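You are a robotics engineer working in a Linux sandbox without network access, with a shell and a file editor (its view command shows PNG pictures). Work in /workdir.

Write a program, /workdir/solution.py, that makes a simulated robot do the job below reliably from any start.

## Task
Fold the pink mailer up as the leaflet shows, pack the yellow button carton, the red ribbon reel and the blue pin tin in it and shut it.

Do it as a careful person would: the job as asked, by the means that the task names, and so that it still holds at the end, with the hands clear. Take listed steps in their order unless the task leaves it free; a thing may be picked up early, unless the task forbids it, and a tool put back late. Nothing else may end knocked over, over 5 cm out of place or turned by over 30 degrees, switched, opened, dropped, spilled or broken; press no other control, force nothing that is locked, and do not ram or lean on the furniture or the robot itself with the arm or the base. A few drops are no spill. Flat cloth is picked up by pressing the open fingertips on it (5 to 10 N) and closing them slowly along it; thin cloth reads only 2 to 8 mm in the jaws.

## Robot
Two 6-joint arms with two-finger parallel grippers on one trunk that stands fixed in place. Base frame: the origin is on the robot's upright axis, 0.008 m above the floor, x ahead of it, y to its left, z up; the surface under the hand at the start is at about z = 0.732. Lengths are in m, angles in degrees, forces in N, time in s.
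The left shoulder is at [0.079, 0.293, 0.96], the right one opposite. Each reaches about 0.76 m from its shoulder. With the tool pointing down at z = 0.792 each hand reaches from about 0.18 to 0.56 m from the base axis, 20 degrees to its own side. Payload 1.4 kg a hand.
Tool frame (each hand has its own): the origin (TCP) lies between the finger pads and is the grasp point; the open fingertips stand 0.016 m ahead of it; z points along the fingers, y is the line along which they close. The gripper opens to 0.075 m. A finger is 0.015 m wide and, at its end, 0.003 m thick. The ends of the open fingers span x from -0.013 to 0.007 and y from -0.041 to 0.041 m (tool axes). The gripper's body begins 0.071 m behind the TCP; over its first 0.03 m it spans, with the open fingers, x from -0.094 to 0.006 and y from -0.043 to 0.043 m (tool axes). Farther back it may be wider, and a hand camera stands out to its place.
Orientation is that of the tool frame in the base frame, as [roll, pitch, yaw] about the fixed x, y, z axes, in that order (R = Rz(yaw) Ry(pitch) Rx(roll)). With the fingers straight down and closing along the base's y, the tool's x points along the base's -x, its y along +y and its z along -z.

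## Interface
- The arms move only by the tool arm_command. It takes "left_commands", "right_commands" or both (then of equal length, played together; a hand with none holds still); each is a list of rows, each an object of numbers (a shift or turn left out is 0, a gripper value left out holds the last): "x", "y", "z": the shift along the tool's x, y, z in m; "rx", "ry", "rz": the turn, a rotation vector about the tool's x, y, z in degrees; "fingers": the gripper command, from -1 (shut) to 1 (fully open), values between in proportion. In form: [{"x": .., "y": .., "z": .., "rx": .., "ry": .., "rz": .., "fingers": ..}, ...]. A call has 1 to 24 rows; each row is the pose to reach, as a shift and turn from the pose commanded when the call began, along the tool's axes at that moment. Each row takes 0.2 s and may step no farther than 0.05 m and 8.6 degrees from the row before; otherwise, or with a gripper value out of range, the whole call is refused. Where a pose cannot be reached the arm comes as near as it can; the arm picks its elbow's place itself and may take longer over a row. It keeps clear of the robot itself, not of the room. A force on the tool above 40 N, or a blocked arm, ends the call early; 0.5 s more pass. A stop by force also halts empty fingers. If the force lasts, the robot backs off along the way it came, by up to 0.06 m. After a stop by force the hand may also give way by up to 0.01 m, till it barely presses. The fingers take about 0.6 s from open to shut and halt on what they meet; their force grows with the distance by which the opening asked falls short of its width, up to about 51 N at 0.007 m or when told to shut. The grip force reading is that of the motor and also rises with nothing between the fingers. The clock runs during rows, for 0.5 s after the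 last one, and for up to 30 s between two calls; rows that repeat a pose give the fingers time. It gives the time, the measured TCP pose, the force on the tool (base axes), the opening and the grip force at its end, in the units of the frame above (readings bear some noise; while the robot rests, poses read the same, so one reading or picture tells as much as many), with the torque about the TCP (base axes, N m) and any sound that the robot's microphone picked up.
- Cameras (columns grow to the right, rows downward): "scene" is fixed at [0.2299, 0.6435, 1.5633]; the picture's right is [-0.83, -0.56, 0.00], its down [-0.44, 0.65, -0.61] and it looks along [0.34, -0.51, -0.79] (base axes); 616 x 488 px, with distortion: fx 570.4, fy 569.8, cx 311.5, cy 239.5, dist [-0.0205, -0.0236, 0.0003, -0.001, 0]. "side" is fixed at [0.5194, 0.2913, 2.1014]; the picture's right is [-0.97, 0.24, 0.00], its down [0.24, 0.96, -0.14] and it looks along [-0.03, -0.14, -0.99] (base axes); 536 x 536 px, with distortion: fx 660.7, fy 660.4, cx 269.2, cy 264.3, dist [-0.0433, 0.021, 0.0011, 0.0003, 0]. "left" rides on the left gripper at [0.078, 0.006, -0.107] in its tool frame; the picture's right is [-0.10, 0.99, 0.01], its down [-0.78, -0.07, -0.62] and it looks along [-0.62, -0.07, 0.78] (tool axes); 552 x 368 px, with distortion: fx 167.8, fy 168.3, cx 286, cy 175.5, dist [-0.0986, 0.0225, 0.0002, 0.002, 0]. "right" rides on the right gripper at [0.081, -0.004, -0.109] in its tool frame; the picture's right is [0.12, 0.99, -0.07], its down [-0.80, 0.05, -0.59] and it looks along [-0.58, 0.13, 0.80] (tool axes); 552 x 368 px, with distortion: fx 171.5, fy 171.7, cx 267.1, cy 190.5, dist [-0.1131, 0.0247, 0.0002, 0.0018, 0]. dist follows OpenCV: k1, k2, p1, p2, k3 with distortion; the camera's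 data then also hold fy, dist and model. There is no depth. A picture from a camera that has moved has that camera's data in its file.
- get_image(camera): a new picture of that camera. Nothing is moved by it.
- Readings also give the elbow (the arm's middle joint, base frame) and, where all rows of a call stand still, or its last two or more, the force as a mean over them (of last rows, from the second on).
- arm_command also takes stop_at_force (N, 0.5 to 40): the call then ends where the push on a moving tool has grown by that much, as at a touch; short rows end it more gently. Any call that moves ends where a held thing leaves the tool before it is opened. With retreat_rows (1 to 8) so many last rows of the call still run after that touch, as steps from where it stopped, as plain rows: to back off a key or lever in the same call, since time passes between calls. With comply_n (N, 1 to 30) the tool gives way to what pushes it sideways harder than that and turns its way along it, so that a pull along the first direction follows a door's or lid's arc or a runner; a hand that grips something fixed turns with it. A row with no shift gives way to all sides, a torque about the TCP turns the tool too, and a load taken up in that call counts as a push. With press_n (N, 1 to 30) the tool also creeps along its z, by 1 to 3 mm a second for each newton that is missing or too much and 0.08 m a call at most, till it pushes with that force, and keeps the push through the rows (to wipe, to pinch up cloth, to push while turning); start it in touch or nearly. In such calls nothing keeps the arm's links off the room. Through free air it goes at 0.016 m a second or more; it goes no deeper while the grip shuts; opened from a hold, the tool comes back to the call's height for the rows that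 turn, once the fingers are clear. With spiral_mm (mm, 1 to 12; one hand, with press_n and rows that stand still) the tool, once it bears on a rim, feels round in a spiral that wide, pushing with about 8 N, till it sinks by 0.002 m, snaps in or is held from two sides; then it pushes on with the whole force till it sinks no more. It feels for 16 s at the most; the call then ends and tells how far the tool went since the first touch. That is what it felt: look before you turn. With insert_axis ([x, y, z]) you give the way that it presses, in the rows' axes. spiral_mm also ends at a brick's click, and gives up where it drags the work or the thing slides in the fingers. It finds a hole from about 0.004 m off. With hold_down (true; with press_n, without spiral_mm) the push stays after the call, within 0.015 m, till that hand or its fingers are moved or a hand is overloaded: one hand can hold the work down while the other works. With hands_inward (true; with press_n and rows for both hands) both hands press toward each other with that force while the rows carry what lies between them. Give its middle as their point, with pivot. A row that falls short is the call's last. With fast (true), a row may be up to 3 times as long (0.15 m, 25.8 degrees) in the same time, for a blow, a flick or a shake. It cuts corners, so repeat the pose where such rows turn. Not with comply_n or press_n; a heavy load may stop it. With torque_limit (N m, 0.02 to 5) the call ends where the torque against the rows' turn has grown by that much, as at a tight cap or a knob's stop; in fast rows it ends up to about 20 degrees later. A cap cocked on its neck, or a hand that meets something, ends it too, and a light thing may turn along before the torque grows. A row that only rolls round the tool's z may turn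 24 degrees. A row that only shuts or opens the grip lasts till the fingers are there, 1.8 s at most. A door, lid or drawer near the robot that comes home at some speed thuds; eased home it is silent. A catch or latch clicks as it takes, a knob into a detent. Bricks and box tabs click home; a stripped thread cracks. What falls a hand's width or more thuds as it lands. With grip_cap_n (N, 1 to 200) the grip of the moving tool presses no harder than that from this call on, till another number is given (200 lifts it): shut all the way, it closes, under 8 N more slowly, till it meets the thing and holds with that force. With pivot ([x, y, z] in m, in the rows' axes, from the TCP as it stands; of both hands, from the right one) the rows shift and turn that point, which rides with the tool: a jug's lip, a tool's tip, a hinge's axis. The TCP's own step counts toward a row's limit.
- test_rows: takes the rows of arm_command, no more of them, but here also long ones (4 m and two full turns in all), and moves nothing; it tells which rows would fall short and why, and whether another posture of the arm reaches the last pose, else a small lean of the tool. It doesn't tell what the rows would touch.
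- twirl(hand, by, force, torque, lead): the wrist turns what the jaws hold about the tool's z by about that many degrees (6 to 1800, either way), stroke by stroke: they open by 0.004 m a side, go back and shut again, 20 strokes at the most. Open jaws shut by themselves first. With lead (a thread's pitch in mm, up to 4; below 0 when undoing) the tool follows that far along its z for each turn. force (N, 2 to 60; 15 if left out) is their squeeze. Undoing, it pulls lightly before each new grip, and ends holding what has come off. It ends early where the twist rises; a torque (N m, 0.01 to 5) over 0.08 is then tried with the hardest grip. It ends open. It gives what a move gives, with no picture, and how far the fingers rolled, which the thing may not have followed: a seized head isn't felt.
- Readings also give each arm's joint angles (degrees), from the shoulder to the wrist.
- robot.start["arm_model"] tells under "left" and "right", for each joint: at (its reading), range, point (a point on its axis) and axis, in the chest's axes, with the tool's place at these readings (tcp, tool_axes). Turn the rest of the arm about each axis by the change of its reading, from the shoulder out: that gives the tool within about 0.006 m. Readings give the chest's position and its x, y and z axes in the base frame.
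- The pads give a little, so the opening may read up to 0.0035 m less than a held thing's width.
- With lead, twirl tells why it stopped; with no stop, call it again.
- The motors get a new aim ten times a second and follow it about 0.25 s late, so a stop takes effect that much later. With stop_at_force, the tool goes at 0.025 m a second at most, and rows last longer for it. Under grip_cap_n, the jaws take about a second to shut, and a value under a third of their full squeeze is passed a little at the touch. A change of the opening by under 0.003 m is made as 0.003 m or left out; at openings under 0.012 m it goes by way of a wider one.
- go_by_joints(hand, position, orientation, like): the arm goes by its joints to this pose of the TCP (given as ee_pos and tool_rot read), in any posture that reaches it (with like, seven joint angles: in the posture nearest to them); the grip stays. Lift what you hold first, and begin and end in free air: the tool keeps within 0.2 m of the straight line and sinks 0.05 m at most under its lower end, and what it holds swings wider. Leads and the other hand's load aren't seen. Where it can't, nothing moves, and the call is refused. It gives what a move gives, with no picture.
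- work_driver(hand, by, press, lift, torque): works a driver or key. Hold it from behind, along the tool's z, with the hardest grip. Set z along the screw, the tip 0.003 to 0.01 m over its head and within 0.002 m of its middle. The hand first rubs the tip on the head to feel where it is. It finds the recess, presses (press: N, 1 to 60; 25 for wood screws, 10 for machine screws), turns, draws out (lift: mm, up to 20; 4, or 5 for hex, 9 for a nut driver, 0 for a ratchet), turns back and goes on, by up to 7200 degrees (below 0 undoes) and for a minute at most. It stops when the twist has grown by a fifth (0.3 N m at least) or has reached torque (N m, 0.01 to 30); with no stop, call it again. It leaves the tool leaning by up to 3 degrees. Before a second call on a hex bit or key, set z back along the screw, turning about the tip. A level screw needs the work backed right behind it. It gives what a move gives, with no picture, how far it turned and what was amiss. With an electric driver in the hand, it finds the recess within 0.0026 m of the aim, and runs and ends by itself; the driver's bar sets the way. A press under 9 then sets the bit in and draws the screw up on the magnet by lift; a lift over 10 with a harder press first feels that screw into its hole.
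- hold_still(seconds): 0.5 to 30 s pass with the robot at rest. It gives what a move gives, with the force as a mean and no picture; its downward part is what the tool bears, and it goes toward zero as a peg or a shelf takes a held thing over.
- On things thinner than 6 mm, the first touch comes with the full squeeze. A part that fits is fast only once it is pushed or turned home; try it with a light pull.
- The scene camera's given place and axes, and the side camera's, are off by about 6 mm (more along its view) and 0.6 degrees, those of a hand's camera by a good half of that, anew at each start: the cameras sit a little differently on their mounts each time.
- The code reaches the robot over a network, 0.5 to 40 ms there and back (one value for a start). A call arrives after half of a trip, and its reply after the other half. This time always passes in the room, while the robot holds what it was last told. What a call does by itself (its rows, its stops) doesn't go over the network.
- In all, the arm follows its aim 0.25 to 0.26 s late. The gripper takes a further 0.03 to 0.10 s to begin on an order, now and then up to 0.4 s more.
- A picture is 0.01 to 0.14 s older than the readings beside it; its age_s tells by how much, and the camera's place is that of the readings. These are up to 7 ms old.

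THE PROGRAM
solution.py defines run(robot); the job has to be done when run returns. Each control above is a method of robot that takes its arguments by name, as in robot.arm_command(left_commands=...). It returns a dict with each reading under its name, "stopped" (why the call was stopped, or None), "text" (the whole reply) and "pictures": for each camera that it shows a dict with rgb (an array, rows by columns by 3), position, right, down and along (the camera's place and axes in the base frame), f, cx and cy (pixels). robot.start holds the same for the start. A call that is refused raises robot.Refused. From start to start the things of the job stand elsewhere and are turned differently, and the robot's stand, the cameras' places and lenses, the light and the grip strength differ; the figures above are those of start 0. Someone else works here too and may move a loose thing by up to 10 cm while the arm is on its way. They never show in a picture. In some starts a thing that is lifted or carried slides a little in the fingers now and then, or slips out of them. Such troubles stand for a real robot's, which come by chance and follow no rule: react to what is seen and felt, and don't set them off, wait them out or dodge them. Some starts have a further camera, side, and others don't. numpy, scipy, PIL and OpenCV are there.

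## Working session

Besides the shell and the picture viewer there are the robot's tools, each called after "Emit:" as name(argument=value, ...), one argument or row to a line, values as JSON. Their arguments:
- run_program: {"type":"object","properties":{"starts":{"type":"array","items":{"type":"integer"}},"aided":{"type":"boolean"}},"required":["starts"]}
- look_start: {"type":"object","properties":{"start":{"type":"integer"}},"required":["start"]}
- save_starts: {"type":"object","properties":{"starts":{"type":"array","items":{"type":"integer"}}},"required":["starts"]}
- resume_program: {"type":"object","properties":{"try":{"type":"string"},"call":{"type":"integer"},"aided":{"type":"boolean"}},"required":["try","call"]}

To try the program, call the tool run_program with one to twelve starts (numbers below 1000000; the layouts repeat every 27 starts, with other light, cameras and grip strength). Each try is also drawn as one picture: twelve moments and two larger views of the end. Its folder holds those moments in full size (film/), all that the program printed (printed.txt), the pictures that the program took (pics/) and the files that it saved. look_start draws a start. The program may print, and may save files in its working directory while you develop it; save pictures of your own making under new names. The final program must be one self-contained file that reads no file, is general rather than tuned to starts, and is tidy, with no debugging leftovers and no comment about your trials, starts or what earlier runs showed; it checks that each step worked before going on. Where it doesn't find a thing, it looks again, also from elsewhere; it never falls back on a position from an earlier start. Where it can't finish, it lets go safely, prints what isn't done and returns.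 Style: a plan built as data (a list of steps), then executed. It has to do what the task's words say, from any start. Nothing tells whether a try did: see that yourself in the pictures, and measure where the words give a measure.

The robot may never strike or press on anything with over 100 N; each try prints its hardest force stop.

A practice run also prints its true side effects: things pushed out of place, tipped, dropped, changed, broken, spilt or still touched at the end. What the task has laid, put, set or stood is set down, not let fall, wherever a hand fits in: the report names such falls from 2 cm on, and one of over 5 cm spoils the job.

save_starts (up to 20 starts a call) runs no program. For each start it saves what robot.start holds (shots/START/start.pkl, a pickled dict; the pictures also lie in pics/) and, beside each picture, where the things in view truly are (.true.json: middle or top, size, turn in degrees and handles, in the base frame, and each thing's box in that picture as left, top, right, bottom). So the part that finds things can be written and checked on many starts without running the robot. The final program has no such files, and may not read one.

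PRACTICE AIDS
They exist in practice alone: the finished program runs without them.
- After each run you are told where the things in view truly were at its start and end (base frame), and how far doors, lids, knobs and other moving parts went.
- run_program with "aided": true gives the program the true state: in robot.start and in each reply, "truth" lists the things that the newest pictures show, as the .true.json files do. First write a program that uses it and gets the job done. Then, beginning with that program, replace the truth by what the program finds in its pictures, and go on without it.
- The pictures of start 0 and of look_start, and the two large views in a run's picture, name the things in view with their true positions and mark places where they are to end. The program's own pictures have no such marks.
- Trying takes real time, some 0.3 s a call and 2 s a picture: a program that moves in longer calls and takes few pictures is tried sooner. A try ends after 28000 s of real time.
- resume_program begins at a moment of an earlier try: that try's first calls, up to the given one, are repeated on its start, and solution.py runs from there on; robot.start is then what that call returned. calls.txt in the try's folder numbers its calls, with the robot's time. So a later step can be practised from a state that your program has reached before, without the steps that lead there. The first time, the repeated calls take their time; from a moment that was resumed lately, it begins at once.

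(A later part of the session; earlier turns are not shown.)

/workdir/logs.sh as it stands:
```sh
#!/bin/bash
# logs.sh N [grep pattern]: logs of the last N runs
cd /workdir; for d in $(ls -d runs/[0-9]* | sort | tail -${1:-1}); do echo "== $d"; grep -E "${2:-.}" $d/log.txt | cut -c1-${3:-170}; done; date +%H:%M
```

Emit:
run_program(
  starts=[20,7,0,12,24],
  aided=true,
)

```text
start 20: the program ran to its end; ended at 598 s after 563 calls; force stops 0; side effects: none; picture: runs/091_start20/film.png
truly, at the start (base frame, m): pink mailer middle [0.413, 0.133, 0.744], turned -131.0 degrees; yellow button carton middle [0.419, -0.159, 0.76], turned 112.0 degrees; pink mailer inside top [0.416, 0.13, 0.745], turned -131.0 degrees; red ribbon reel middle [0.278, -0.122, 0.76], turned -49.0 degrees; blue pin tin middle [0.351, -0.122, 0.76], turned -105.0 degrees; notions board middle [0.353, -0.135, 0.747], turned -105.0 degrees; pink mailer right front ear middle [0.27, 0.103, 0.744], turned to -0.0 degrees (shut 90.0, open 0.0); pink mailer front wall middle [0.344, 0.192, 0.744], turned to 0.0 degrees (shut 90.0, open 0.0); pink mailer right outer wall middle [0.332, 0.038, 0.744], turned to -0.0 degrees (shut 90.0, open 0.0); pink mailer right wall top middle [0.309, 0.012, 0.744], turned to 0.0 degrees (shut 90.0, open 0.0); pink mailer right inner wall middle [0.287, -0.014, 0.744], turned to 0.0 degrees (shut 90.0, open 0.0); pink mailer right back ear middle [0.405, -0.013, 0.744], turned to 0.0 degrees (shut 90.0, open 0.0); pink mailer right lid wing middle [0.481, -0.064, 0.744], turned to 0.0 degrees (shut 90.0, open 0.0); pink mailer back wall middle [0.482, 0.074, 0.744], turned to -0.0 degrees (shut 90.0, open 0.0); pink mailer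 left front ear middle [0.421, 0.279, 0.744], turned to -0.0 degrees (shut 90.0, open 0.0); pink mailer left outer wall middle [0.494, 0.228, 0.744], turned to -0.0 degrees (shut 90.0, open 0.0)
truly, at the end (base frame, m): pink mailer middle [0.387, 0.163, 0.744], turned -88.0 degrees; yellow button carton middle [0.419, -0.159, 0.76], turned 112.0 degrees; pink mailer inside top [0.391, 0.163, 0.745], turned -88.0 degrees; red ribbon reel middle [0.278, -0.122, 0.76], turned -49.0 degrees; blue pin tin middle [0.351, -0.122, 0.76], turned -105.0 degrees; pink mailer left lid wing middle [0.445, 0.27, 0.865], turned to 0.0 degrees (shut 90.0, open 0.0); pink mailer right wall top middle [0.391, 0.022, 0.788], turned to 55.5 degrees (shut 90.0, open 0.0); pink mailer right inner wall middle [0.39, 0.048, 0.808], turned to 51.9 degrees (shut 90.0, open 0.0); pink mailer right lid wing middle [0.451, 0.059, 0.865], turned to 0.0 degrees (shut 90.0, open 0.0); pink mailer left wall top middle [0.384, 0.253, 0.807], turned to 80.7 degrees (shut 90.0, open 0.0); pink mailer right outer wall middle [0.39, 0.045, 0.764], turned to 40.1 degrees (shut 90.0, open 0.0); pink mailer left outer wall middle [0.384, 0.256, 0.776], turned to 89.6 degrees (shut 90.0, open 0.0); pink mailer right front ear middle [0.357, 0.07, 0.774], turned to 86.2 degrees (shut 90.0, open 0.0); pink mailer right back ear middle [0.423, 0.071, 0.775], turned to 84.2 degrees (shut 90.0, open 0.0); pink mailer left inner wall middle [0.384, 0.249, 0.777], turned to 98.5 degrees (shut 90.0, open 0.0); notions board middle [0.353, -0.135, 0.747], turned -105.0 degrees
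truly, parts that move: pink mailer right front ear turns from 90 (shut) to 0 (open) degrees: -0 at the start, -7.9 to 148.1 on the way, 86.2 at the end; pink mailer front wall turns from 90 (shut) to 0 (open) degrees: 0 at the start, 0 to 138.7 on the way, 90.2 at the end; pink mailer right outer wall turns from 90 (shut) to 0 (open) degrees: -0 at the start, -0 to 90.5 on the way, 40.1 at the end; pink mailer right wall top turns from 90 (shut) to 0 (open) degrees: 0 at the start, 0 to 98.3 on the way, 55.5 at the end; pink mailer right inner wall turns from 90 (shut) to 0 (open) degrees: 0 at the start, 0 to 110.4 on the way, 51.9 at the end; pink mailer right back ear turns from 90 (shut) to 0 (open) degrees: 0 at the start, -10.7 to 143.6 on the way, 84.2 at the end; pink mailer right lid wing turns from 90 (shut) to 0 (open) degrees: 0 at the start, 0 to 0 on the way, 0 at the end; pink mailer back wall turns from 90 (shut) to 0 (open) degrees: -0 at the start, -0 to 141.2 on the way, 88.7 at the end
slide the blank within reach: the blank did not slide all the way
lift the front wall off the table: the front crease stands at -0 degrees
lift the front wall off the table: the front crease stands at 6 degrees
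roll the right wall over: the right outer crease stands at 51 degrees
roll the right wall over: the right hand is caught on something
roll the right wall over: the right hand is caught on something

start 7: the program ran to its end; ended at 220 s after 240 calls; force stops 0; side effects: notions mailer is still touched; picture: runs/091_start7/film.png
truly, at the start (base frame, m): pink mailer middle [0.348, 0.094, 0.741], turned -79.0 degrees; yellow button carton middle [0.457, -0.227, 0.757], turned 136.0 degrees; pink mailer inside top [0.352, 0.095, 0.742], turned -79.0 degrees; red ribbon reel middle [0.307, -0.225, 0.758], turned 7.0 degrees; blue pin tin middle [0.376, -0.238, 0.756], turned 52.0 degrees; pink mailer front wall middle [0.259, 0.077, 0.741], turned to 0.0 degrees (shut 90.0, open 0.0); pink mailer right front ear middle [0.283, -0.037, 0.741], turned to -0.0 degrees (shut 90.0, open 0.0); notions board middle [0.373, -0.232, 0.744], turned -87.0 degrees; pink mailer right outer wall middle [0.372, -0.028, 0.741], turned to -0.0 degrees (shut 90.0, open 0.0); pink mailer right wall top middle [0.379, -0.063, 0.741], turned to 0.0 degrees (shut 90.0, open 0.0); pink mailer right inner wall middle [0.385, -0.096, 0.741], turned to 0.0 degrees (shut 90.0, open 0.0); pink mailer left front ear middle [0.237, 0.191, 0.741], turned to -0.0 degrees (shut 90.0, open 0.0); pink mailer back wall middle [0.437, 0.112, 0.741], turned to -0.0 degrees (shut 90.0, open 0.0); pink mailer left outer wall middle [0.323, 0.217, 0.741], turned to -0.0 degrees (shut 90.0, open 0.0); pink mailer right back ear middle [0.458, -0.002, 0.741], turned to 0.0 degrees (shut 90.0, open 0.0); pink mailer left wall top middle [0.316, 0.251, 0.741], turned to 0.0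 degrees (shut 90.0, open 0.0)
truly, at the end (base frame, m): pink mailer middle [0.348, 0.089, 0.741], turned -78.0 degrees; yellow button carton middle [0.457, -0.227, 0.757], turned 136.0 degrees; pink mailer inside top [0.352, 0.09, 0.742], turned -78.0 degrees; red ribbon reel middle [0.307, -0.225, 0.758], turned 7.0 degrees; blue pin tin middle [0.376, -0.238, 0.756], turned 52.0 degrees; pink mailer front wall middle [0.26, 0.07, 0.741], turned to 0.1 degrees (shut 90.0, open 0.0); pink mailer left front ear middle [0.236, 0.184, 0.741], turned to 0.4 degrees (shut 90.0, open 0.0); pink mailer left outer wall middle [0.322, 0.212, 0.741], turned to -0.0 degrees (shut 90.0, open 0.0); pink mailer left wall top middle [0.314, 0.246, 0.741], turned to 0.1 degrees (shut 90.0, open 0.0); pink mailer right inner wall middle [0.39, -0.1, 0.741], turned to -0.0 degrees (shut 90.0, open 0.0); pink mailer right wall top middle [0.383, -0.067, 0.741], turned to 0.1 degrees (shut 90.0, open 0.0); pink mailer right outer wall middle [0.375, -0.033, 0.741], turned to 0.0 degrees (shut 90.0, open 0.0); pink mailer left inner wall middle [0.307, 0.279, 0.741], turned to -0.0 degrees (shut 90.0, open 0.0); pink mailer right front ear middle [0.286, -0.043, 0.741], turned to 0.0 degrees (shut 90.0, open 0.0); pink mailer right back ear middle [0.459, -0.005, 0.752], turned to 0.0 degrees (shut 90.0, open 0.0); pink mailer back wall middle [0.435, 0.108, 0.752], turned to 20.6 degrees (shut 90.0, open 0.0)
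truly, parts that move: pink mailer front wall turns from 90 (shut) to 0 (open) degrees: 0 at the start, 0 to 0.1 on the way, 0.1 at the end; pink mailer right front ear turns from 90 (shut) to 0 (open) degrees: -0 at the start, -0 to -0 on the way, 0 at the end; pink mailer right outer wall turns from 90 (shut) to 0 (open) degrees: -0 at the start, -0 to -0 on the way, 0 at the end; pink mailer right wall top turns from 90 (shut) to 0 (open) degrees: 0 at the start, 0 to 0.1 on the way, 0.1 at the end; pink mailer right inner wall turns from 90 (shut) to 0 (open) degrees: 0 at the start, 0 to 0 on the way, -0 at the end; pink mailer left front ear turns from 90 (shut) to 0 (open) degrees: -0 at the start, -0 to 0.4 on the way, 0.4 at the end; pink mailer back wall turns from 90 (shut) to 0 (open) degrees: -0 at the start, -0 to 52 on the way, 20.6 at the end; pink mailer left outer wall turns from 90 (shut) to 0 (open) degrees: -0 at the start, -0 to 0.2 on the way, -0 at the end
lift the back wall off the table: the back crease stands at 2 degrees
lift the back wall off the table: the back crease stands at 2 degrees
lift the back wall off the table: the back crease stands at 3 degrees
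lift the back wall off the table: the back crease stands at 3 degrees
lift the back wall off the table: the back crease stands at 7 degrees
lift the back wall off the table: the back crease stands at 5 degrees
lift the back wall off the table: the back crease stands at 5 degrees

start 0: the program ran to its end; ended at 556 s after 528 calls; force stops 0; side effects: none; picture: runs/091_start0/film.png
truly, at the start (base frame, m): pink mailer middle [0.378, 0.192, 0.734], turned -102.0 degrees; yellow button carton middle [0.511, -0.102, 0.75], turned 46.0 degrees; pink mailer inside top [0.382, 0.191, 0.735], turned -102.0 degrees; red ribbon reel middle [0.351, -0.118, 0.749], turned 149.0 degrees; blue pin tin middle [0.424, -0.13, 0.749], turned 121.0 degrees; pink mailer front wall middle [0.29, 0.21, 0.734], turned to 0.0 degrees (shut 90.0, open 0.0); pink mailer right outer wall middle [0.352, 0.069, 0.734], turned to -0.0 degrees (shut 90.0, open 0.0); pink mailer back wall middle [0.467, 0.173, 0.734], turned to -0.0 degrees (shut 90.0, open 0.0); pink mailer right front ear middle [0.267, 0.096, 0.734], turned to -0.0 degrees (shut 90.0, open 0.0); pink mailer right wall top middle [0.345, 0.035, 0.734], turned to 0.0 degrees (shut 90.0, open 0.0); pink mailer right back ear middle [0.441, 0.06, 0.734], turned to 0.0 degrees (shut 90.0, open 0.0); pink mailer left outer wall middle [0.404, 0.314, 0.734], turned to -0.0 degrees (shut 90.0, open 0.0); pink mailer right inner wall middle [0.338, 0.002, 0.734], turned to 0.0 degrees (shut 90.0, open 0.0); pink mailer left front ear middle [0.315, 0.324, 0.734], turned to -0.0 degrees (shut 90.0, open 0.0); notions board middle [0.429, -0.112, 0.737], turned -83.0 degrees; pink mailer left back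 ear middle [0.489, 0.287, 0.734], turned to 0.0 degrees (shut 90.0, open 0.0)
truly, at the end (base frame, m): pink mailer middle [0.389, 0.175, 0.734], turned -88.0 degrees; yellow button carton middle [0.511, -0.102, 0.75], turned 46.0 degrees; pink mailer inside top [0.393, 0.175, 0.735], turned -88.0 degrees; red ribbon reel middle [0.351, -0.118, 0.749], turned 149.0 degrees; blue pin tin middle [0.424, -0.13, 0.749], turned 121.0 degrees; pink mailer left inner wall middle [0.386, 0.29, 0.8], turned to 53.9 degrees (shut 90.0, open 0.0); pink mailer left wall top middle [0.385, 0.316, 0.778], turned to 49.5 degrees (shut 90.0, open 0.0); pink mailer left lid wing middle [0.462, 0.282, 0.854], turned to -0.0 degrees (shut 90.0, open 0.0); pink mailer right lid wing middle [0.468, 0.072, 0.854], turned to -0.0 degrees (shut 90.0, open 0.0); pink mailer right inner wall middle [0.394, -0.019, 0.735], turned to 0.0 degrees (shut 90.0, open 0.0); pink mailer right wall top middle [0.393, 0.015, 0.734], turned to 0.3 degrees (shut 90.0, open 0.0); pink mailer left outer wall middle [0.386, 0.292, 0.754], turned to 40.9 degrees (shut 90.0, open 0.0); pink mailer right front ear middle [0.355, 0.081, 0.767], turned to 84.6 degrees (shut 90.0, open 0.0); pink mailer left front ear middle [0.35, 0.265, 0.767], turned to 86.4 degrees (shut 90.0, open 0.0); pink mailer right back ear middle [0.429, 0.083, 0.767], turned to 84.2 degrees (shut 90.0, open 0.0); pink mailer left back ear middle [0.424, 0.268, 0.767], turned to 84.9 degrees (shut 90.0, open 0.0)
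truly, parts that move: pink mailer front wall turns from 90 (shut) to 0 (open) degrees: 0 at the start, 0 to 140.4 on the way, 83.2 at the end; pink mailer right outer wall turns from 90 (shut) to 0 (open) degrees: -0 at the start, -0.1 to 5.7 on the way, 0.6 at the end; pink mailer back wall turns from 90 (shut) to 0 (open) degrees: -0 at the start, -0 to 143.3 on the way, 81.6 at the end; pink mailer right front ear turns from 90 (shut) to 0 (open) degrees: -0 at the start, -11.6 to 148.5 on the way, 84.6 at the end; pink mailer right wall top turns from 90 (shut) to 0 (open) degrees: 0 at the start, 0 to 0.3 on the way, 0.3 at the end; pink mailer right back ear turns from 90 (shut) to 0 (open) degrees: 0 at the start, -15.3 to 145.2 on the way, 84.2 at the end; pink mailer left outer wall turns from 90 (shut) to 0 (open) degrees: -0 at the start, -0 to 90.6 on the way, 40.9 at the end; pink mailer right inner wall turns from 90 (shut) to 0 (open) degrees: 0 at the start, 0 to 0 on the way, 0 at the end
find the mailer: what the left camera saw does not agree
lift the back wall off the table: the back crease stands at 2 degrees
lift the back wall off the table: the back crease stands at 3 degrees
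roll the left wall over: the left outer crease stands at 51 degrees
roll the left wall over: the left hand is caught on something
roll the left wall over: the left hand is caught on something

start 12: the program ran to its end; ended at 212 s after 229 calls; force stops 0; side effects: none; picture: runs/091_start12/film.png
truly, at the start (base frame, m): pink mailer middle [0.373, 0.041, 0.742], turned -74.0 degrees; yellow button carton middle [0.544, -0.279, 0.758], turned -152.0 degrees; pink mailer inside top [0.377, 0.042, 0.743], turned -74.0 degrees; red ribbon reel middle [0.389, -0.329, 0.758], turned 16.0 degrees; blue pin tin middle [0.469, -0.297, 0.758], turned -104.0 degrees; pink mailer front wall middle [0.286, 0.017, 0.742], turned to 0.0 degrees (shut 90.0, open 0.0); pink mailer left front ear middle [0.256, 0.129, 0.742], turned to -0.0 degrees (shut 90.0, open 0.0); pink mailer left outer wall middle [0.339, 0.162, 0.742], turned to -0.0 degrees (shut 90.0, open 0.0); pink mailer right front ear middle [0.319, -0.095, 0.742], turned to -0.0 degrees (shut 90.0, open 0.0); pink mailer left wall top middle [0.33, 0.195, 0.742], turned to 0.0 degrees (shut 90.0, open 0.0); pink mailer right outer wall middle [0.407, -0.079, 0.742], turned to -0.0 degrees (shut 90.0, open 0.0); pink mailer back wall middle [0.46, 0.066, 0.742], turned to -0.0 degrees (shut 90.0, open 0.0); pink mailer left inner wall middle [0.321, 0.228, 0.742], turned to 0.0 degrees (shut 90.0, open 0.0); pink mailer left back ear middle [0.428, 0.177, 0.742], turned to 0.0 degrees (shut 90.0, open 0.0); pink mailer right wall top middle [0.417, -0.113, 0.742], turned to 0.0 degrees (shut 90.0, open 0.0); pink mailer right inner wall middle [0.426, -0.146, 0.742], turned to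 0.0 degrees (shut 90.0, open 0.0)
truly, at the end (base frame, m): pink mailer middle [0.385, 0.038, 0.742], turned -78.0 degrees; yellow button carton middle [0.544, -0.279, 0.758], turned -152.0 degrees; pink mailer inside top [0.388, 0.039, 0.744], turned -78.0 degrees; red ribbon reel middle [0.389, -0.329, 0.758], turned 16.0 degrees; blue pin tin middle [0.469, -0.297, 0.758], turned -104.0 degrees; pink mailer left back ear middle [0.447, 0.171, 0.746], turned to 0.8 degrees (shut 90.0, open 0.0); pink mailer left lid wing middle [0.538, 0.179, 0.757], turned to 0.2 degrees (shut 90.0, open 0.0); pink mailer left outer wall middle [0.358, 0.161, 0.742], turned to -0.0 degrees (shut 90.0, open 0.0); pink mailer back wall middle [0.473, 0.057, 0.746], turned to 7.9 degrees (shut 90.0, open 0.0); pink mailer left wall top middle [0.351, 0.195, 0.742], turned to 0.1 degrees (shut 90.0, open 0.0); pink mailer right inner wall middle [0.425, -0.151, 0.742], turned to -0.0 degrees (shut 90.0, open 0.0); pink mailer lid middle [0.559, 0.076, 0.757], turned to -1.7 degrees (shut 90.0, open 0.0); pink mailer left inner wall middle [0.344, 0.228, 0.742], turned to -0.0 degrees (shut 90.0, open 0.0); pink mailer right wall top middle [0.418, -0.118, 0.742], turned to 0.1 degrees (shut 90.0, open 0.0); pink mailer right outer wall middle [0.411, -0.084, 0.742], turned to 0.0 degrees (shut 90.0, open 0.0); pink mailer right front ear middle [0.322, -0.094, 0.742], turned to 0.0 degrees (shut 90.0, open 0.0)
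truly, parts that move: pink mailer front wall turns from 90 (shut) to 0 (open) degrees: 0 at the start, 0 to 0 on the way, 0 at the end; pink mailer left front ear turns from 90 (shut) to 0 (open) degrees: -0 at the start, -0 to 0.3 on the way, 0.3 at the end; pink mailer left outer wall turns from 90 (shut) to 0 (open) degrees: -0 at the start, -0 to -0 on the way, -0 at the end; pink mailer right front ear turns from 90 (shut) to 0 (open) degrees: -0 at the start, -0 to -0 on the way, 0 at the end; pink mailer left wall top turns from 90 (shut) to 0 (open) degrees: 0 at the start, 0 to 0.1 on the way, 0.1 at the end; pink mailer right outer wall turns from 90 (shut) to 0 (open) degrees: -0 at the start, -0 to 0.3 on the way, 0 at the end; pink mailer back wall turns from 90 (shut) to 0 (open) degrees: -0 at the start, -0 to 7.9 on the way, 7.9 at the end; pink mailer left inner wall turns from 90 (shut) to 0 (open) degrees: 0 at the start, 0 to 0 on the way, -0 at the end
lift the back wall off the table: the back crease stands at -0 degrees
lift the back wall off the table: the back crease stands at -0 degrees
lift the back wall off the table: the back crease stands at -0 degrees
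lift the back wall off the table: the back crease stands at 0 degrees
lift the back wall off the table: the back crease stands at 1 degrees
lift the back wall off the table: the back crease stands at 3 degrees
lift the back wall off the table: the back crease stands at 3 degrees
lift the back wall off the table: the back crease stands at 7 degrees

start 24: the program ran to its end; ended at 215 s after 228 calls; force stops 0; side effects: none; picture: runs/091_start24/film.png
truly, at the start (base frame, m): pink mailer middle [0.472, 0.167, 0.739], turned -91.0 degrees; yellow button carton middle [0.399, -0.132, 0.754], turned -5.0 degrees; pink mailer inside top [0.476, 0.167, 0.74], turned -91.0 degrees; red ribbon reel middle [0.473, -0.148, 0.755], turned -149.0 degrees; blue pin tin middle [0.557, -0.185, 0.755], turned 105.0 degrees; pink mailer front wall middle [0.382, 0.169, 0.739], turned to 0.0 degrees (shut 90.0, open 0.0); pink mailer left front ear middle [0.385, 0.285, 0.739], turned to -0.0 degrees (shut 90.0, open 0.0); pink mailer right front ear middle [0.38, 0.053, 0.739], turned to -0.0 degrees (shut 90.0, open 0.0); pink mailer left outer wall middle [0.475, 0.292, 0.739], turned to -0.0 degrees (shut 90.0, open 0.0); pink mailer right outer wall middle [0.469, 0.042, 0.739], turned to -0.0 degrees (shut 90.0, open 0.0); pink mailer left wall top middle [0.476, 0.327, 0.739], turned to 0.0 degrees (shut 90.0, open 0.0); pink mailer right wall top middle [0.468, 0.007, 0.739], turned to 0.0 degrees (shut 90.0, open 0.0); pink mailer back wall middle [0.563, 0.165, 0.739], turned to -0.0 degrees (shut 90.0, open 0.0); pink mailer left inner wall middle [0.476, 0.361, 0.739], turned to 0.0 degrees (shut 90.0, open 0.0); pink mailer right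 inner wall middle [0.468, -0.027, 0.739], turned to 0.0 degrees (shut 90.0, open 0.0); pink mailer left back ear middle [0.564, 0.281, 0.739], turned to 0.0 degrees (shut 90.0, open 0.0)
truly, at the end (base frame, m): pink mailer middle [0.444, 0.142, 0.739], turned -85.0 degrees; yellow button carton middle [0.399, -0.132, 0.754], turned -5.0 degrees; pink mailer inside top [0.448, 0.142, 0.74], turned -85.0 degrees; red ribbon reel middle [0.473, -0.148, 0.755], turned -149.0 degrees; blue pin tin middle [0.557, -0.185, 0.755], turned 105.0 degrees; pink mailer left back ear middle [0.522, 0.266, 0.74], turned to 1.1 degrees (shut 90.0, open 0.0); pink mailer left lid wing middle [0.613, 0.263, 0.741], turned to 0.7 degrees (shut 90.0, open 0.0); pink mailer back wall middle [0.534, 0.15, 0.739], turned to 1.3 degrees (shut 90.0, open 0.0); pink mailer left outer wall middle [0.432, 0.266, 0.739], turned to 0.0 degrees (shut 90.0, open 0.0); pink mailer left wall top middle [0.429, 0.301, 0.739], turned to 0.1 degrees (shut 90.0, open 0.0); pink mailer right inner wall middle [0.461, -0.051, 0.739], turned to -0.0 degrees (shut 90.0, open 0.0); pink mailer lid middle [0.622, 0.158, 0.741], turned to -0.6 degrees (shut 90.0, open 0.0); pink mailer right wall top middle [0.458, -0.017, 0.739], turned to 0.1 degrees (shut 90.0, open 0.0); pink mailer left inner wall middle [0.426, 0.335, 0.739], turned to -0.0 degrees (shut 90.0, open 0.0); pink mailer right outer wall middle [0.455, 0.017, 0.739], turned to 0.0 degrees (shut 90.0, open 0.0); notions board middle [0.474, -0.16, 0.742], turned 82.0 degrees
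truly, parts that move: pink mailer front wall turns from 90 (shut) to 0 (open) degrees: 0 at the start, 0 to 0 on the way, 0 at the end; pink mailer left front ear turns from 90 (shut) to 0 (open) degrees: -0 at the start, -0 to 0.2 on the way, 0.2 at the end; pink mailer right front ear turns from 90 (shut) to 0 (open) degrees: -0 at the start, -0 to -0 on the way, 0 at the end; pink mailer left outer wall turns from 90 (shut) to 0 (open) degrees: -0 at the start, -0 to -0 on the way, 0 at the end; pink mailer right outer wall turns from 90 (shut) to 0 (open) degrees: -0 at the start, -0 to 0.5 on the way, 0 at the end; pink mailer left wall top turns from 90 (shut) to 0 (open) degrees: 0 at the start, 0 to 0.1 on the way, 0.1 at the end; pink mailer right wall top turns from 90 (shut) to 0 (open) degrees: 0 at the start, 0 to 0.1 on the way, 0.1 at the end; pink mailer back wall turns from 90 (shut) to 0 (open) degrees: -0 at the start, -0 to 1.4 on the way, 1.3 at the end
lift the back wall off the table: the back crease stands at -0 degrees
lift the back wall off the table: the back crease stands at 0 degrees
lift the back wall off the table: the back crease stands at 0 degrees
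lift the back wall off the table: the back crease stands at -0 degrees
lift the back wall off the table: the back crease stands at -0 degrees
lift the back wall off the table: the back crease stands at 1 degrees
lift the back wall off the table: the back crease stands at 2 degrees
lift the back wall off the table: the back crease stands at 1 degrees
```

```bash
cd /workdir && ./logs.sh 5 | sed 's/the \(.*\) crease stands at//; s/ degrees//' | head -120
```

```text
== runs/091_start0
#38 40s [0] calibrate  FAIL Trouble('what the left camera saw does not agree')['calibrate:61'] 381,193,-12
#126 135s [0] calibrate  ok 382,194,-12
#141 149s [1] slide_blank  ok 399,186,0
#158 166s [2] prise left back FAIL  2 399,186,0 back=3
#174 178s [2] prise left back FAIL  3 396,184,1
#191 194s [2] prise left back ok 385,182,1 back=20
#208 210s [3] prise left front ok 385,183,1 front=19
#255 253s [4] fold_front right ok 385,181,1 front=83
#261 257s   look q0.19 -1.9,0.9,0.2 back 14/20
#266 260s   look q0.15 -1.5,2.0,0.2
#292 299s   look q0.87 0.7,-0.0,0.1 Lbear 0/-15
#292 299s [5] fold_back left ok 385,181,1 back=83 Lbear=-15
#310 323s [6] fold_ear left back ok 385,181,1 back=73 Lbear=85
#331 349s [7] fold_ear left front ok 385,181,1 front=74 Lfear=86
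#370 384s [8] fold_ear right back ok 385,181,1 Rbear=84
#392 411s [9] fold_ear right front ok 385,181,1 Rfear=86
#419 438s [10] straighten_back left ok 388,179,2 front=90 back=84
#459 478s   look q0.76 1.9,0.9,0.0 Lfear 78/87 Ltop 82/50 Linner 24/57
#459 478s [11] roll_side left FAIL  51 391,176,1 Louter=51 Ltop=50 Linner=57
#484 505s [11] roll_side left FAIL Trouble('the left hand is caught on something')['roll_side:176', 'follow:170'] 391,176,1 Louter=34 Lbear=76 Ltop=84 Linner=35
#493 516s   look q0.79 0.9,0.2,0.4 Lbear 91/85
#524 548s [11] roll_side left FAIL Trouble('the left hand is caught on something')['roll_side:176', 'follow:170'] 393,177,2 front=89 Louter=29 Lbear=79 Ltop=87 Linner=35
#528 556s GAVE UP
#528 556s end real 970 cpu 30
== runs/091_start12
#84 90s [0] calibrate  ok 370,44,16
#99 104s [1] slide_blank  ok 389,40,10
#116 119s [2] prise left back FAIL  -0 386,41,11
#132 132s [2] prise left back FAIL  -0 386,41,11
#148 145s [2] prise left back FAIL  -0 386,42,11
#164 158s [2] prise left back FAIL  0 386,42,11
#180 171s [2] prise left back FAIL  1 386,42,11
#196 184s [2] prise left back FAIL  3 383,42,12 back=4
#213 199s [2] prise left back FAIL  3 383,42,12
#229 212s [2] prise left back FAIL  7 381,42,12 back=8
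#229 212s GAVE UP
#229 212s end real 317 cpu 19
== runs/091_start20
#84 91s [0] calibrate  ok 407,131,-41
#99 108s [1] slide_blank  FAIL the blank did not slide all the way 398,164,-9
#114 119s [1] slide_blank  ok 391,162,1
#132 138s [2] prise left back ok 375,161,1 back=18
#149 153s [3] prise left front FAIL  -0 375,161,1
#166 168s [3] prise left front FAIL  6 375,161,1 front=6
#183 184s [3] prise left front ok 375,161,1 front=22
#226 225s [4] fold_front right ok 375,160,1 front=80
#232 229s   look q0.64 -1.5,-0.5,-0.6 back -1/18
#237 231s   look q0.24 0.0,0.0,-0.3
#263 270s [5] fold_back left ok 375,160,1 back=82
#283 295s [6] fold_ear left back ok 375,160,1 back=72 Lbear=85
#301 320s [7] fold_ear left front ok 375,160,1 front=72 Lfear=85
#340 356s [8] fold_ear right back ok 375,161,1 Rbear=84
#359 381s [9] fold_ear right front ok 375,161,1 Rfear=86 back=71
#386 409s [10] straighten_back left ok 376,159,1 front=90 back=82
#412 440s EXTRA {'heard': 'click, click'}
#419 446s   look q0.81 0.9,-0.2,-0.7 Lfear 80/90 Lbear 82/90 Ltop 89/79 Linner -0/100
#419 446s [11] roll_side left ok 377,156,1 back=88 Lfear=90 Louter=90 Ltop=79 Linner=100 Lbear=90
#431 459s [12] lock_side left ok 377,156,1
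#437 464s   look q0.90 2.0,-0.5,-1.0
#442 467s   look q0.91 0.9,-0.3,-0.7 Ltop 70/81
#492 518s   look q0.84 0.5,0.1,-0.5 front 98/90 Ltop 89/81 Linner 92/98 Rfear 79/87 Rtop 85/56 Rinner 26/57
#492 518s [13] roll_side right FAIL  51 382,156,1 Router=52 Rtop=56 Rinner=57
#518 545s [13] roll_side right FAIL Trouble('the right hand is caught on something')['roll_side:176', 'follow:170'] 382,156,1 Router=39 Rtop=91 Rinner=29 Rbear=89
#527 556s   look q0.87 0.8,0.4,-0.1 Ltop 74/81 Rinner 54/47
#559 589s [13] roll_side right FAIL Trouble('the right hand is caught on something')['roll_side:176', 'follow:170'] 384,159,1 Router=33 Rtop=82 Rinner=42
#563 598s GAVE UP
#563 598s end real 1120 cpu 29
== runs/091_start24
#84 93s [0] calibrate  ok 473,162,-1
#99 107s [1] slide_blank  ok 448,145,3
#116 123s [2] prise left back FAIL  -0 449,145,3
#132 136s [2] prise left back FAIL  0 449,144,3
#148 150s [2] prise left back FAIL  0 449,144,3
#164 162s [2] prise left back FAIL  -0 449,144,3
#180 176s [2] prise left back FAIL  -0 447,142,4
#196 189s [2] prise left back FAIL  1 447,141,4
#212 202s [2] prise left back FAIL  2 447,141,4
#228 215s [2] prise left back FAIL  1 445,137,6
#228 215s GAVE UP
#228 215s end real 325 cpu 19
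== runs/091_start7
#84 89s [0] calibrate  ok 346,95,11
#99 102s [1] slide_blank  ok 361,100,10
#116 117s [2] prise left back FAIL  2 361,99,10 back=3
#133 132s [2] prise left back FAIL  2 360,99,11
#149 145s [2] prise left back FAIL  3 359,98,11
#165 158s [2] prise left back FAIL  3 359,98,11
#181 170s [2] prise left back FAIL  7 354,94,13 back=7
#197 183s [2] prise left back FAIL  5 353,93,13
#213 196s [2] prise left back FAIL  5 352,92,12
#230 210s [2] prise left back ok 347,90,12 back=21
#239 219s EXTRA {'left hand out of reach, approached as far as the arm can': "row 3 (row 3: the arm would meet the robot's body; short by 0.007 m and 1.0)"}
#239 219s [3] prise left front FAIL Trouble('left hand out of reach, approached as far as the arm can')['prise:60', 'go:124', 'play:45'] 347,91,12
#240 220s EXTRA {'left hand out of reach, approached as far as the arm can': "row 3 (row 3: the arm would meet the robot's body; short by 0.015 m and 4.0)"}
#240 220s CRASH ~~~~~~~^^^^^
  File "/workdir/src/z_plan.py", line 55, in clear_hands
    hand.let_go()
    ~~~~~~~~~~~^^
  File "/workdir/src/e_hand.py", line 195, in let_go
    self.go(here, here, free, free.back(95), speed=100)
    ~~~~~~~^^^^^^^^^^^^^^^^^^^^^^^^^^^^^^^^^^^^^^^^^^^^
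  File "/workdir/src/e_hand.py", line 124, in go
    self.job.play({self: self.track(ways, **how)}, grip)
    ~~~~~~~~~~~~~^^^^^^^^^^^^^^^^^^^^^^^^^^^^^^^^^^^^^^^
  File "/workdir/src/hooks.py", line 52, in play
    try: _play(job,tracks,grip)
         ~~~~~^^^^^^^^^^^^^^^^^
  File "/workdir/src/f_job.py", line 45, in play
    raise Trouble(stopped)
a_geometry.Trouble: left hand out of reach, approached as far as the arm can
#240 220s end real 338 cpu 19
16:15
```

```bash
cd /workdir && for x in "0 442 454" "20 400 414" "20 474 487"; do set -- $x; echo == $1; awk -v a=$2 -v b=$3 '{n=substr($1,2)+0; if(n>=a&&n<=b) print}' runs/091_start$1/moves.txt | sed 's/roll_side//'; done
```

```text
== 0
#442 :176 l -8,74,51 e1,-3,2 f1,1,-4 g56 c1,-4,0,-1 Lbear=104 Linner=19 Louter=89 Ltop=81
#443 :176 l -9,73,43 e1,-3,2 f1,1,-5 g47 c1,-4,0,-1 Linner=58 Ltop=62
#444 :176 l -11,82,30 e1,5,-4 f-0,3,0 g35 c1,-4,0,-1 Lbear=89 Linner=62 Ltop=91
#445 :176 l -11,81,33 e1,3,-1 f-1,4,0 g35 c1,-4,0,-1 Linner=57
#446 :176 l -12,80,31 e-0,-1,1 f0,3,-2 g29 c1,-4,0,-1 Linner=63
#447 :181 l -12,81,30 e-3,-8,-2 f-0,2,2 g17 c1,-4,0,-1 Linner=78 Ltop=87
#448 :183 l -13,82,29 e-4,-7,-3 f-0,2,-11 g17 c1,-4,0,-1 
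#449 :183 l -13,82,30 e-4,-8,-2 f0,2,-12 g17 c1,-4,0,-1 Linner=83 Ltop=83
#450 :183 l -13,83,30 e-4,-8,-2 f0,3,-12 g17 c1,-4,0,-1 
#451 :183 l -14,83,30 e-5,-8,-2 f-0,2,-12 g18 c1,-4,0,-1 Lbear=92 Lfear=94
#452 :183 l -14,84,30 e-5,-8,-2 f0,3,-13 g20 c1,-4,0,-1 Linner=86
#453 :184 l -12,85,31 e-3,-5,-1 f1,4,0 g9 c1,-4,0,-1 Lfear=90 Linner=111 Ltop=69
#454 :185 l -5,83,95 e4,-7,3 f0,1,-1 g30 c1,-4,0,-1 Lbear=85 Lfear=87 Linner=57 Louter=51 Ltop=50
== 20
#400 :176 l -11,79,82 e-3,-1,2 f1,-1,-3 g54 c0,-3,0,-1 Linner=14 Ltop=38
#401 :176 l -8,81,68 e-0,-3,1 f1,1,-3 g72 c0,-3,0,-1 Ltop=54
#402 :176 l -8,82,58 e-0,-1,0 f1,0,-3 g72 c0,-3,0,-1 Louter=88 Ltop=71
#403 :176 l -8,74,51 e1,-2,2 f1,1,-5 g56 c0,-3,0,-1 Lbear=105 Linner=18 Ltop=79
#404 :176 l -8,79,39 e2,2,-2 f-0,2,-0 g46 c0,-3,0,-1 Lbear=89 Linner=61 Ltop=70
#405 :176 l -9,79,33 e2,2,-1 f-1,1,1 g35 c0,-3,0,-1 Linner=66 Ltop=79
#406 :176 l -10,81,31 e2,0,1 f-0,3,-0 g28 c0,-3,0,-1 Linner=71 Ltop=82
#407 :181 l -10,86,32 e-1,-3,-0 f-0,1,1 g9 c0,-3,0,-1 Linner=110 Ltop=69
#408 :183 l -12,86,30 e-3,-3,-2 f-1,1,-10 g9 c0,-3,0,-1 
#409 :183 l -13,88,29 e-4,-2,-3 f-1,1,-10 g9 c0,-3,0,-1 Louter=90
#410 :183 l -13,88,29 e-4,-3,-3 f-2,1,-10 g9 c0,-3,0,-1 Linner=107 Ltop=73
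#411 :183 l -13,88,29 e-4,-3,-3 f-2,1,-10 g10 c0,-3,0,-1 Linner=103 Ltop=77
#412 :183 l -13,89,29 e-4,-3,-3 f-2,1,-10 g12 c0,-3,0,-1 Linner=99 Ltop=81
#413 :184 l -9,87,31 e-0,-3,-1 f-0,-0,1 g9 c0,-3,0,-1 back=87
#414 :185 l -7,88,92 e2,-1,-0 f-1,-2,1 g30 c0,-3,0,-1 
== 20
#474 :176 r -8,78,49 e1,1,0 f1,0,-2 g57 c1,-0,0,1 Rtop=95
#475 :176 r -7,76,46 e3,-1,6 f1,0,-4 g47 c1,-0,0,1 Rinner=22
#476 :176 r -7,76,46 e3,-1,5 f1,0,-5 g47 c1,-0,0,1 
#477 :176 r -8,77,43 e3,0,2 f1,0,-5 g47 c1,-0,0,1 Rinner=26 Rtop=92
#478 :176 r -8,77,35 e3,-1,1 f0,1,-4 g35 c1,-0,0,1 Rinner=39 Rtop=98
#479 :176 r -8,80,31 e4,-1,1 f-0,1,-3 g28 c1,-0,0,1 Rinner=51
#480 :181 r -9,84,30 e0,-6,-2 f-1,1,2 g19 c1,-0,0,1 Rinner=68 Rtop=94
#481 :183 r -12,86,27 e-3,-3,-5 f-1,2,-10 g19 c1,-0,0,1 
#482 :183 r -12,86,28 e-3,-4,-4 f-2,3,-11 g19 c1,-0,0,1 Rinner=72 Rtop=90
#483 :183 r -12,86,28 e-3,-5,-4 f-2,3,-11 g19 c1,-0,0,1 
#484 :183 r -12,87,28 e-3,-4,-4 f-3,4,-11 g20 c1,-0,0,1 Rbear=93 Rfear=93 Rinner=75 Rtop=88
#485 :183 r -11,88,28 e-2,-5,-4 f-3,4,-11 g22 c1,-0,0,1 
#486 :184 r -9,89,30 e0,-1,-2 f0,-0,0 g9 c1,-0,0,1 Rbear=90 Rfear=90 Rinner=110 Rtop=70
#487 :185 r -9,84,97 e0,-5,5 f-0,-0,-1 g30 c1,-0,0,1 Rbear=85 Rfear=87 Rinner=57 Router=52 Rtop=56
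```

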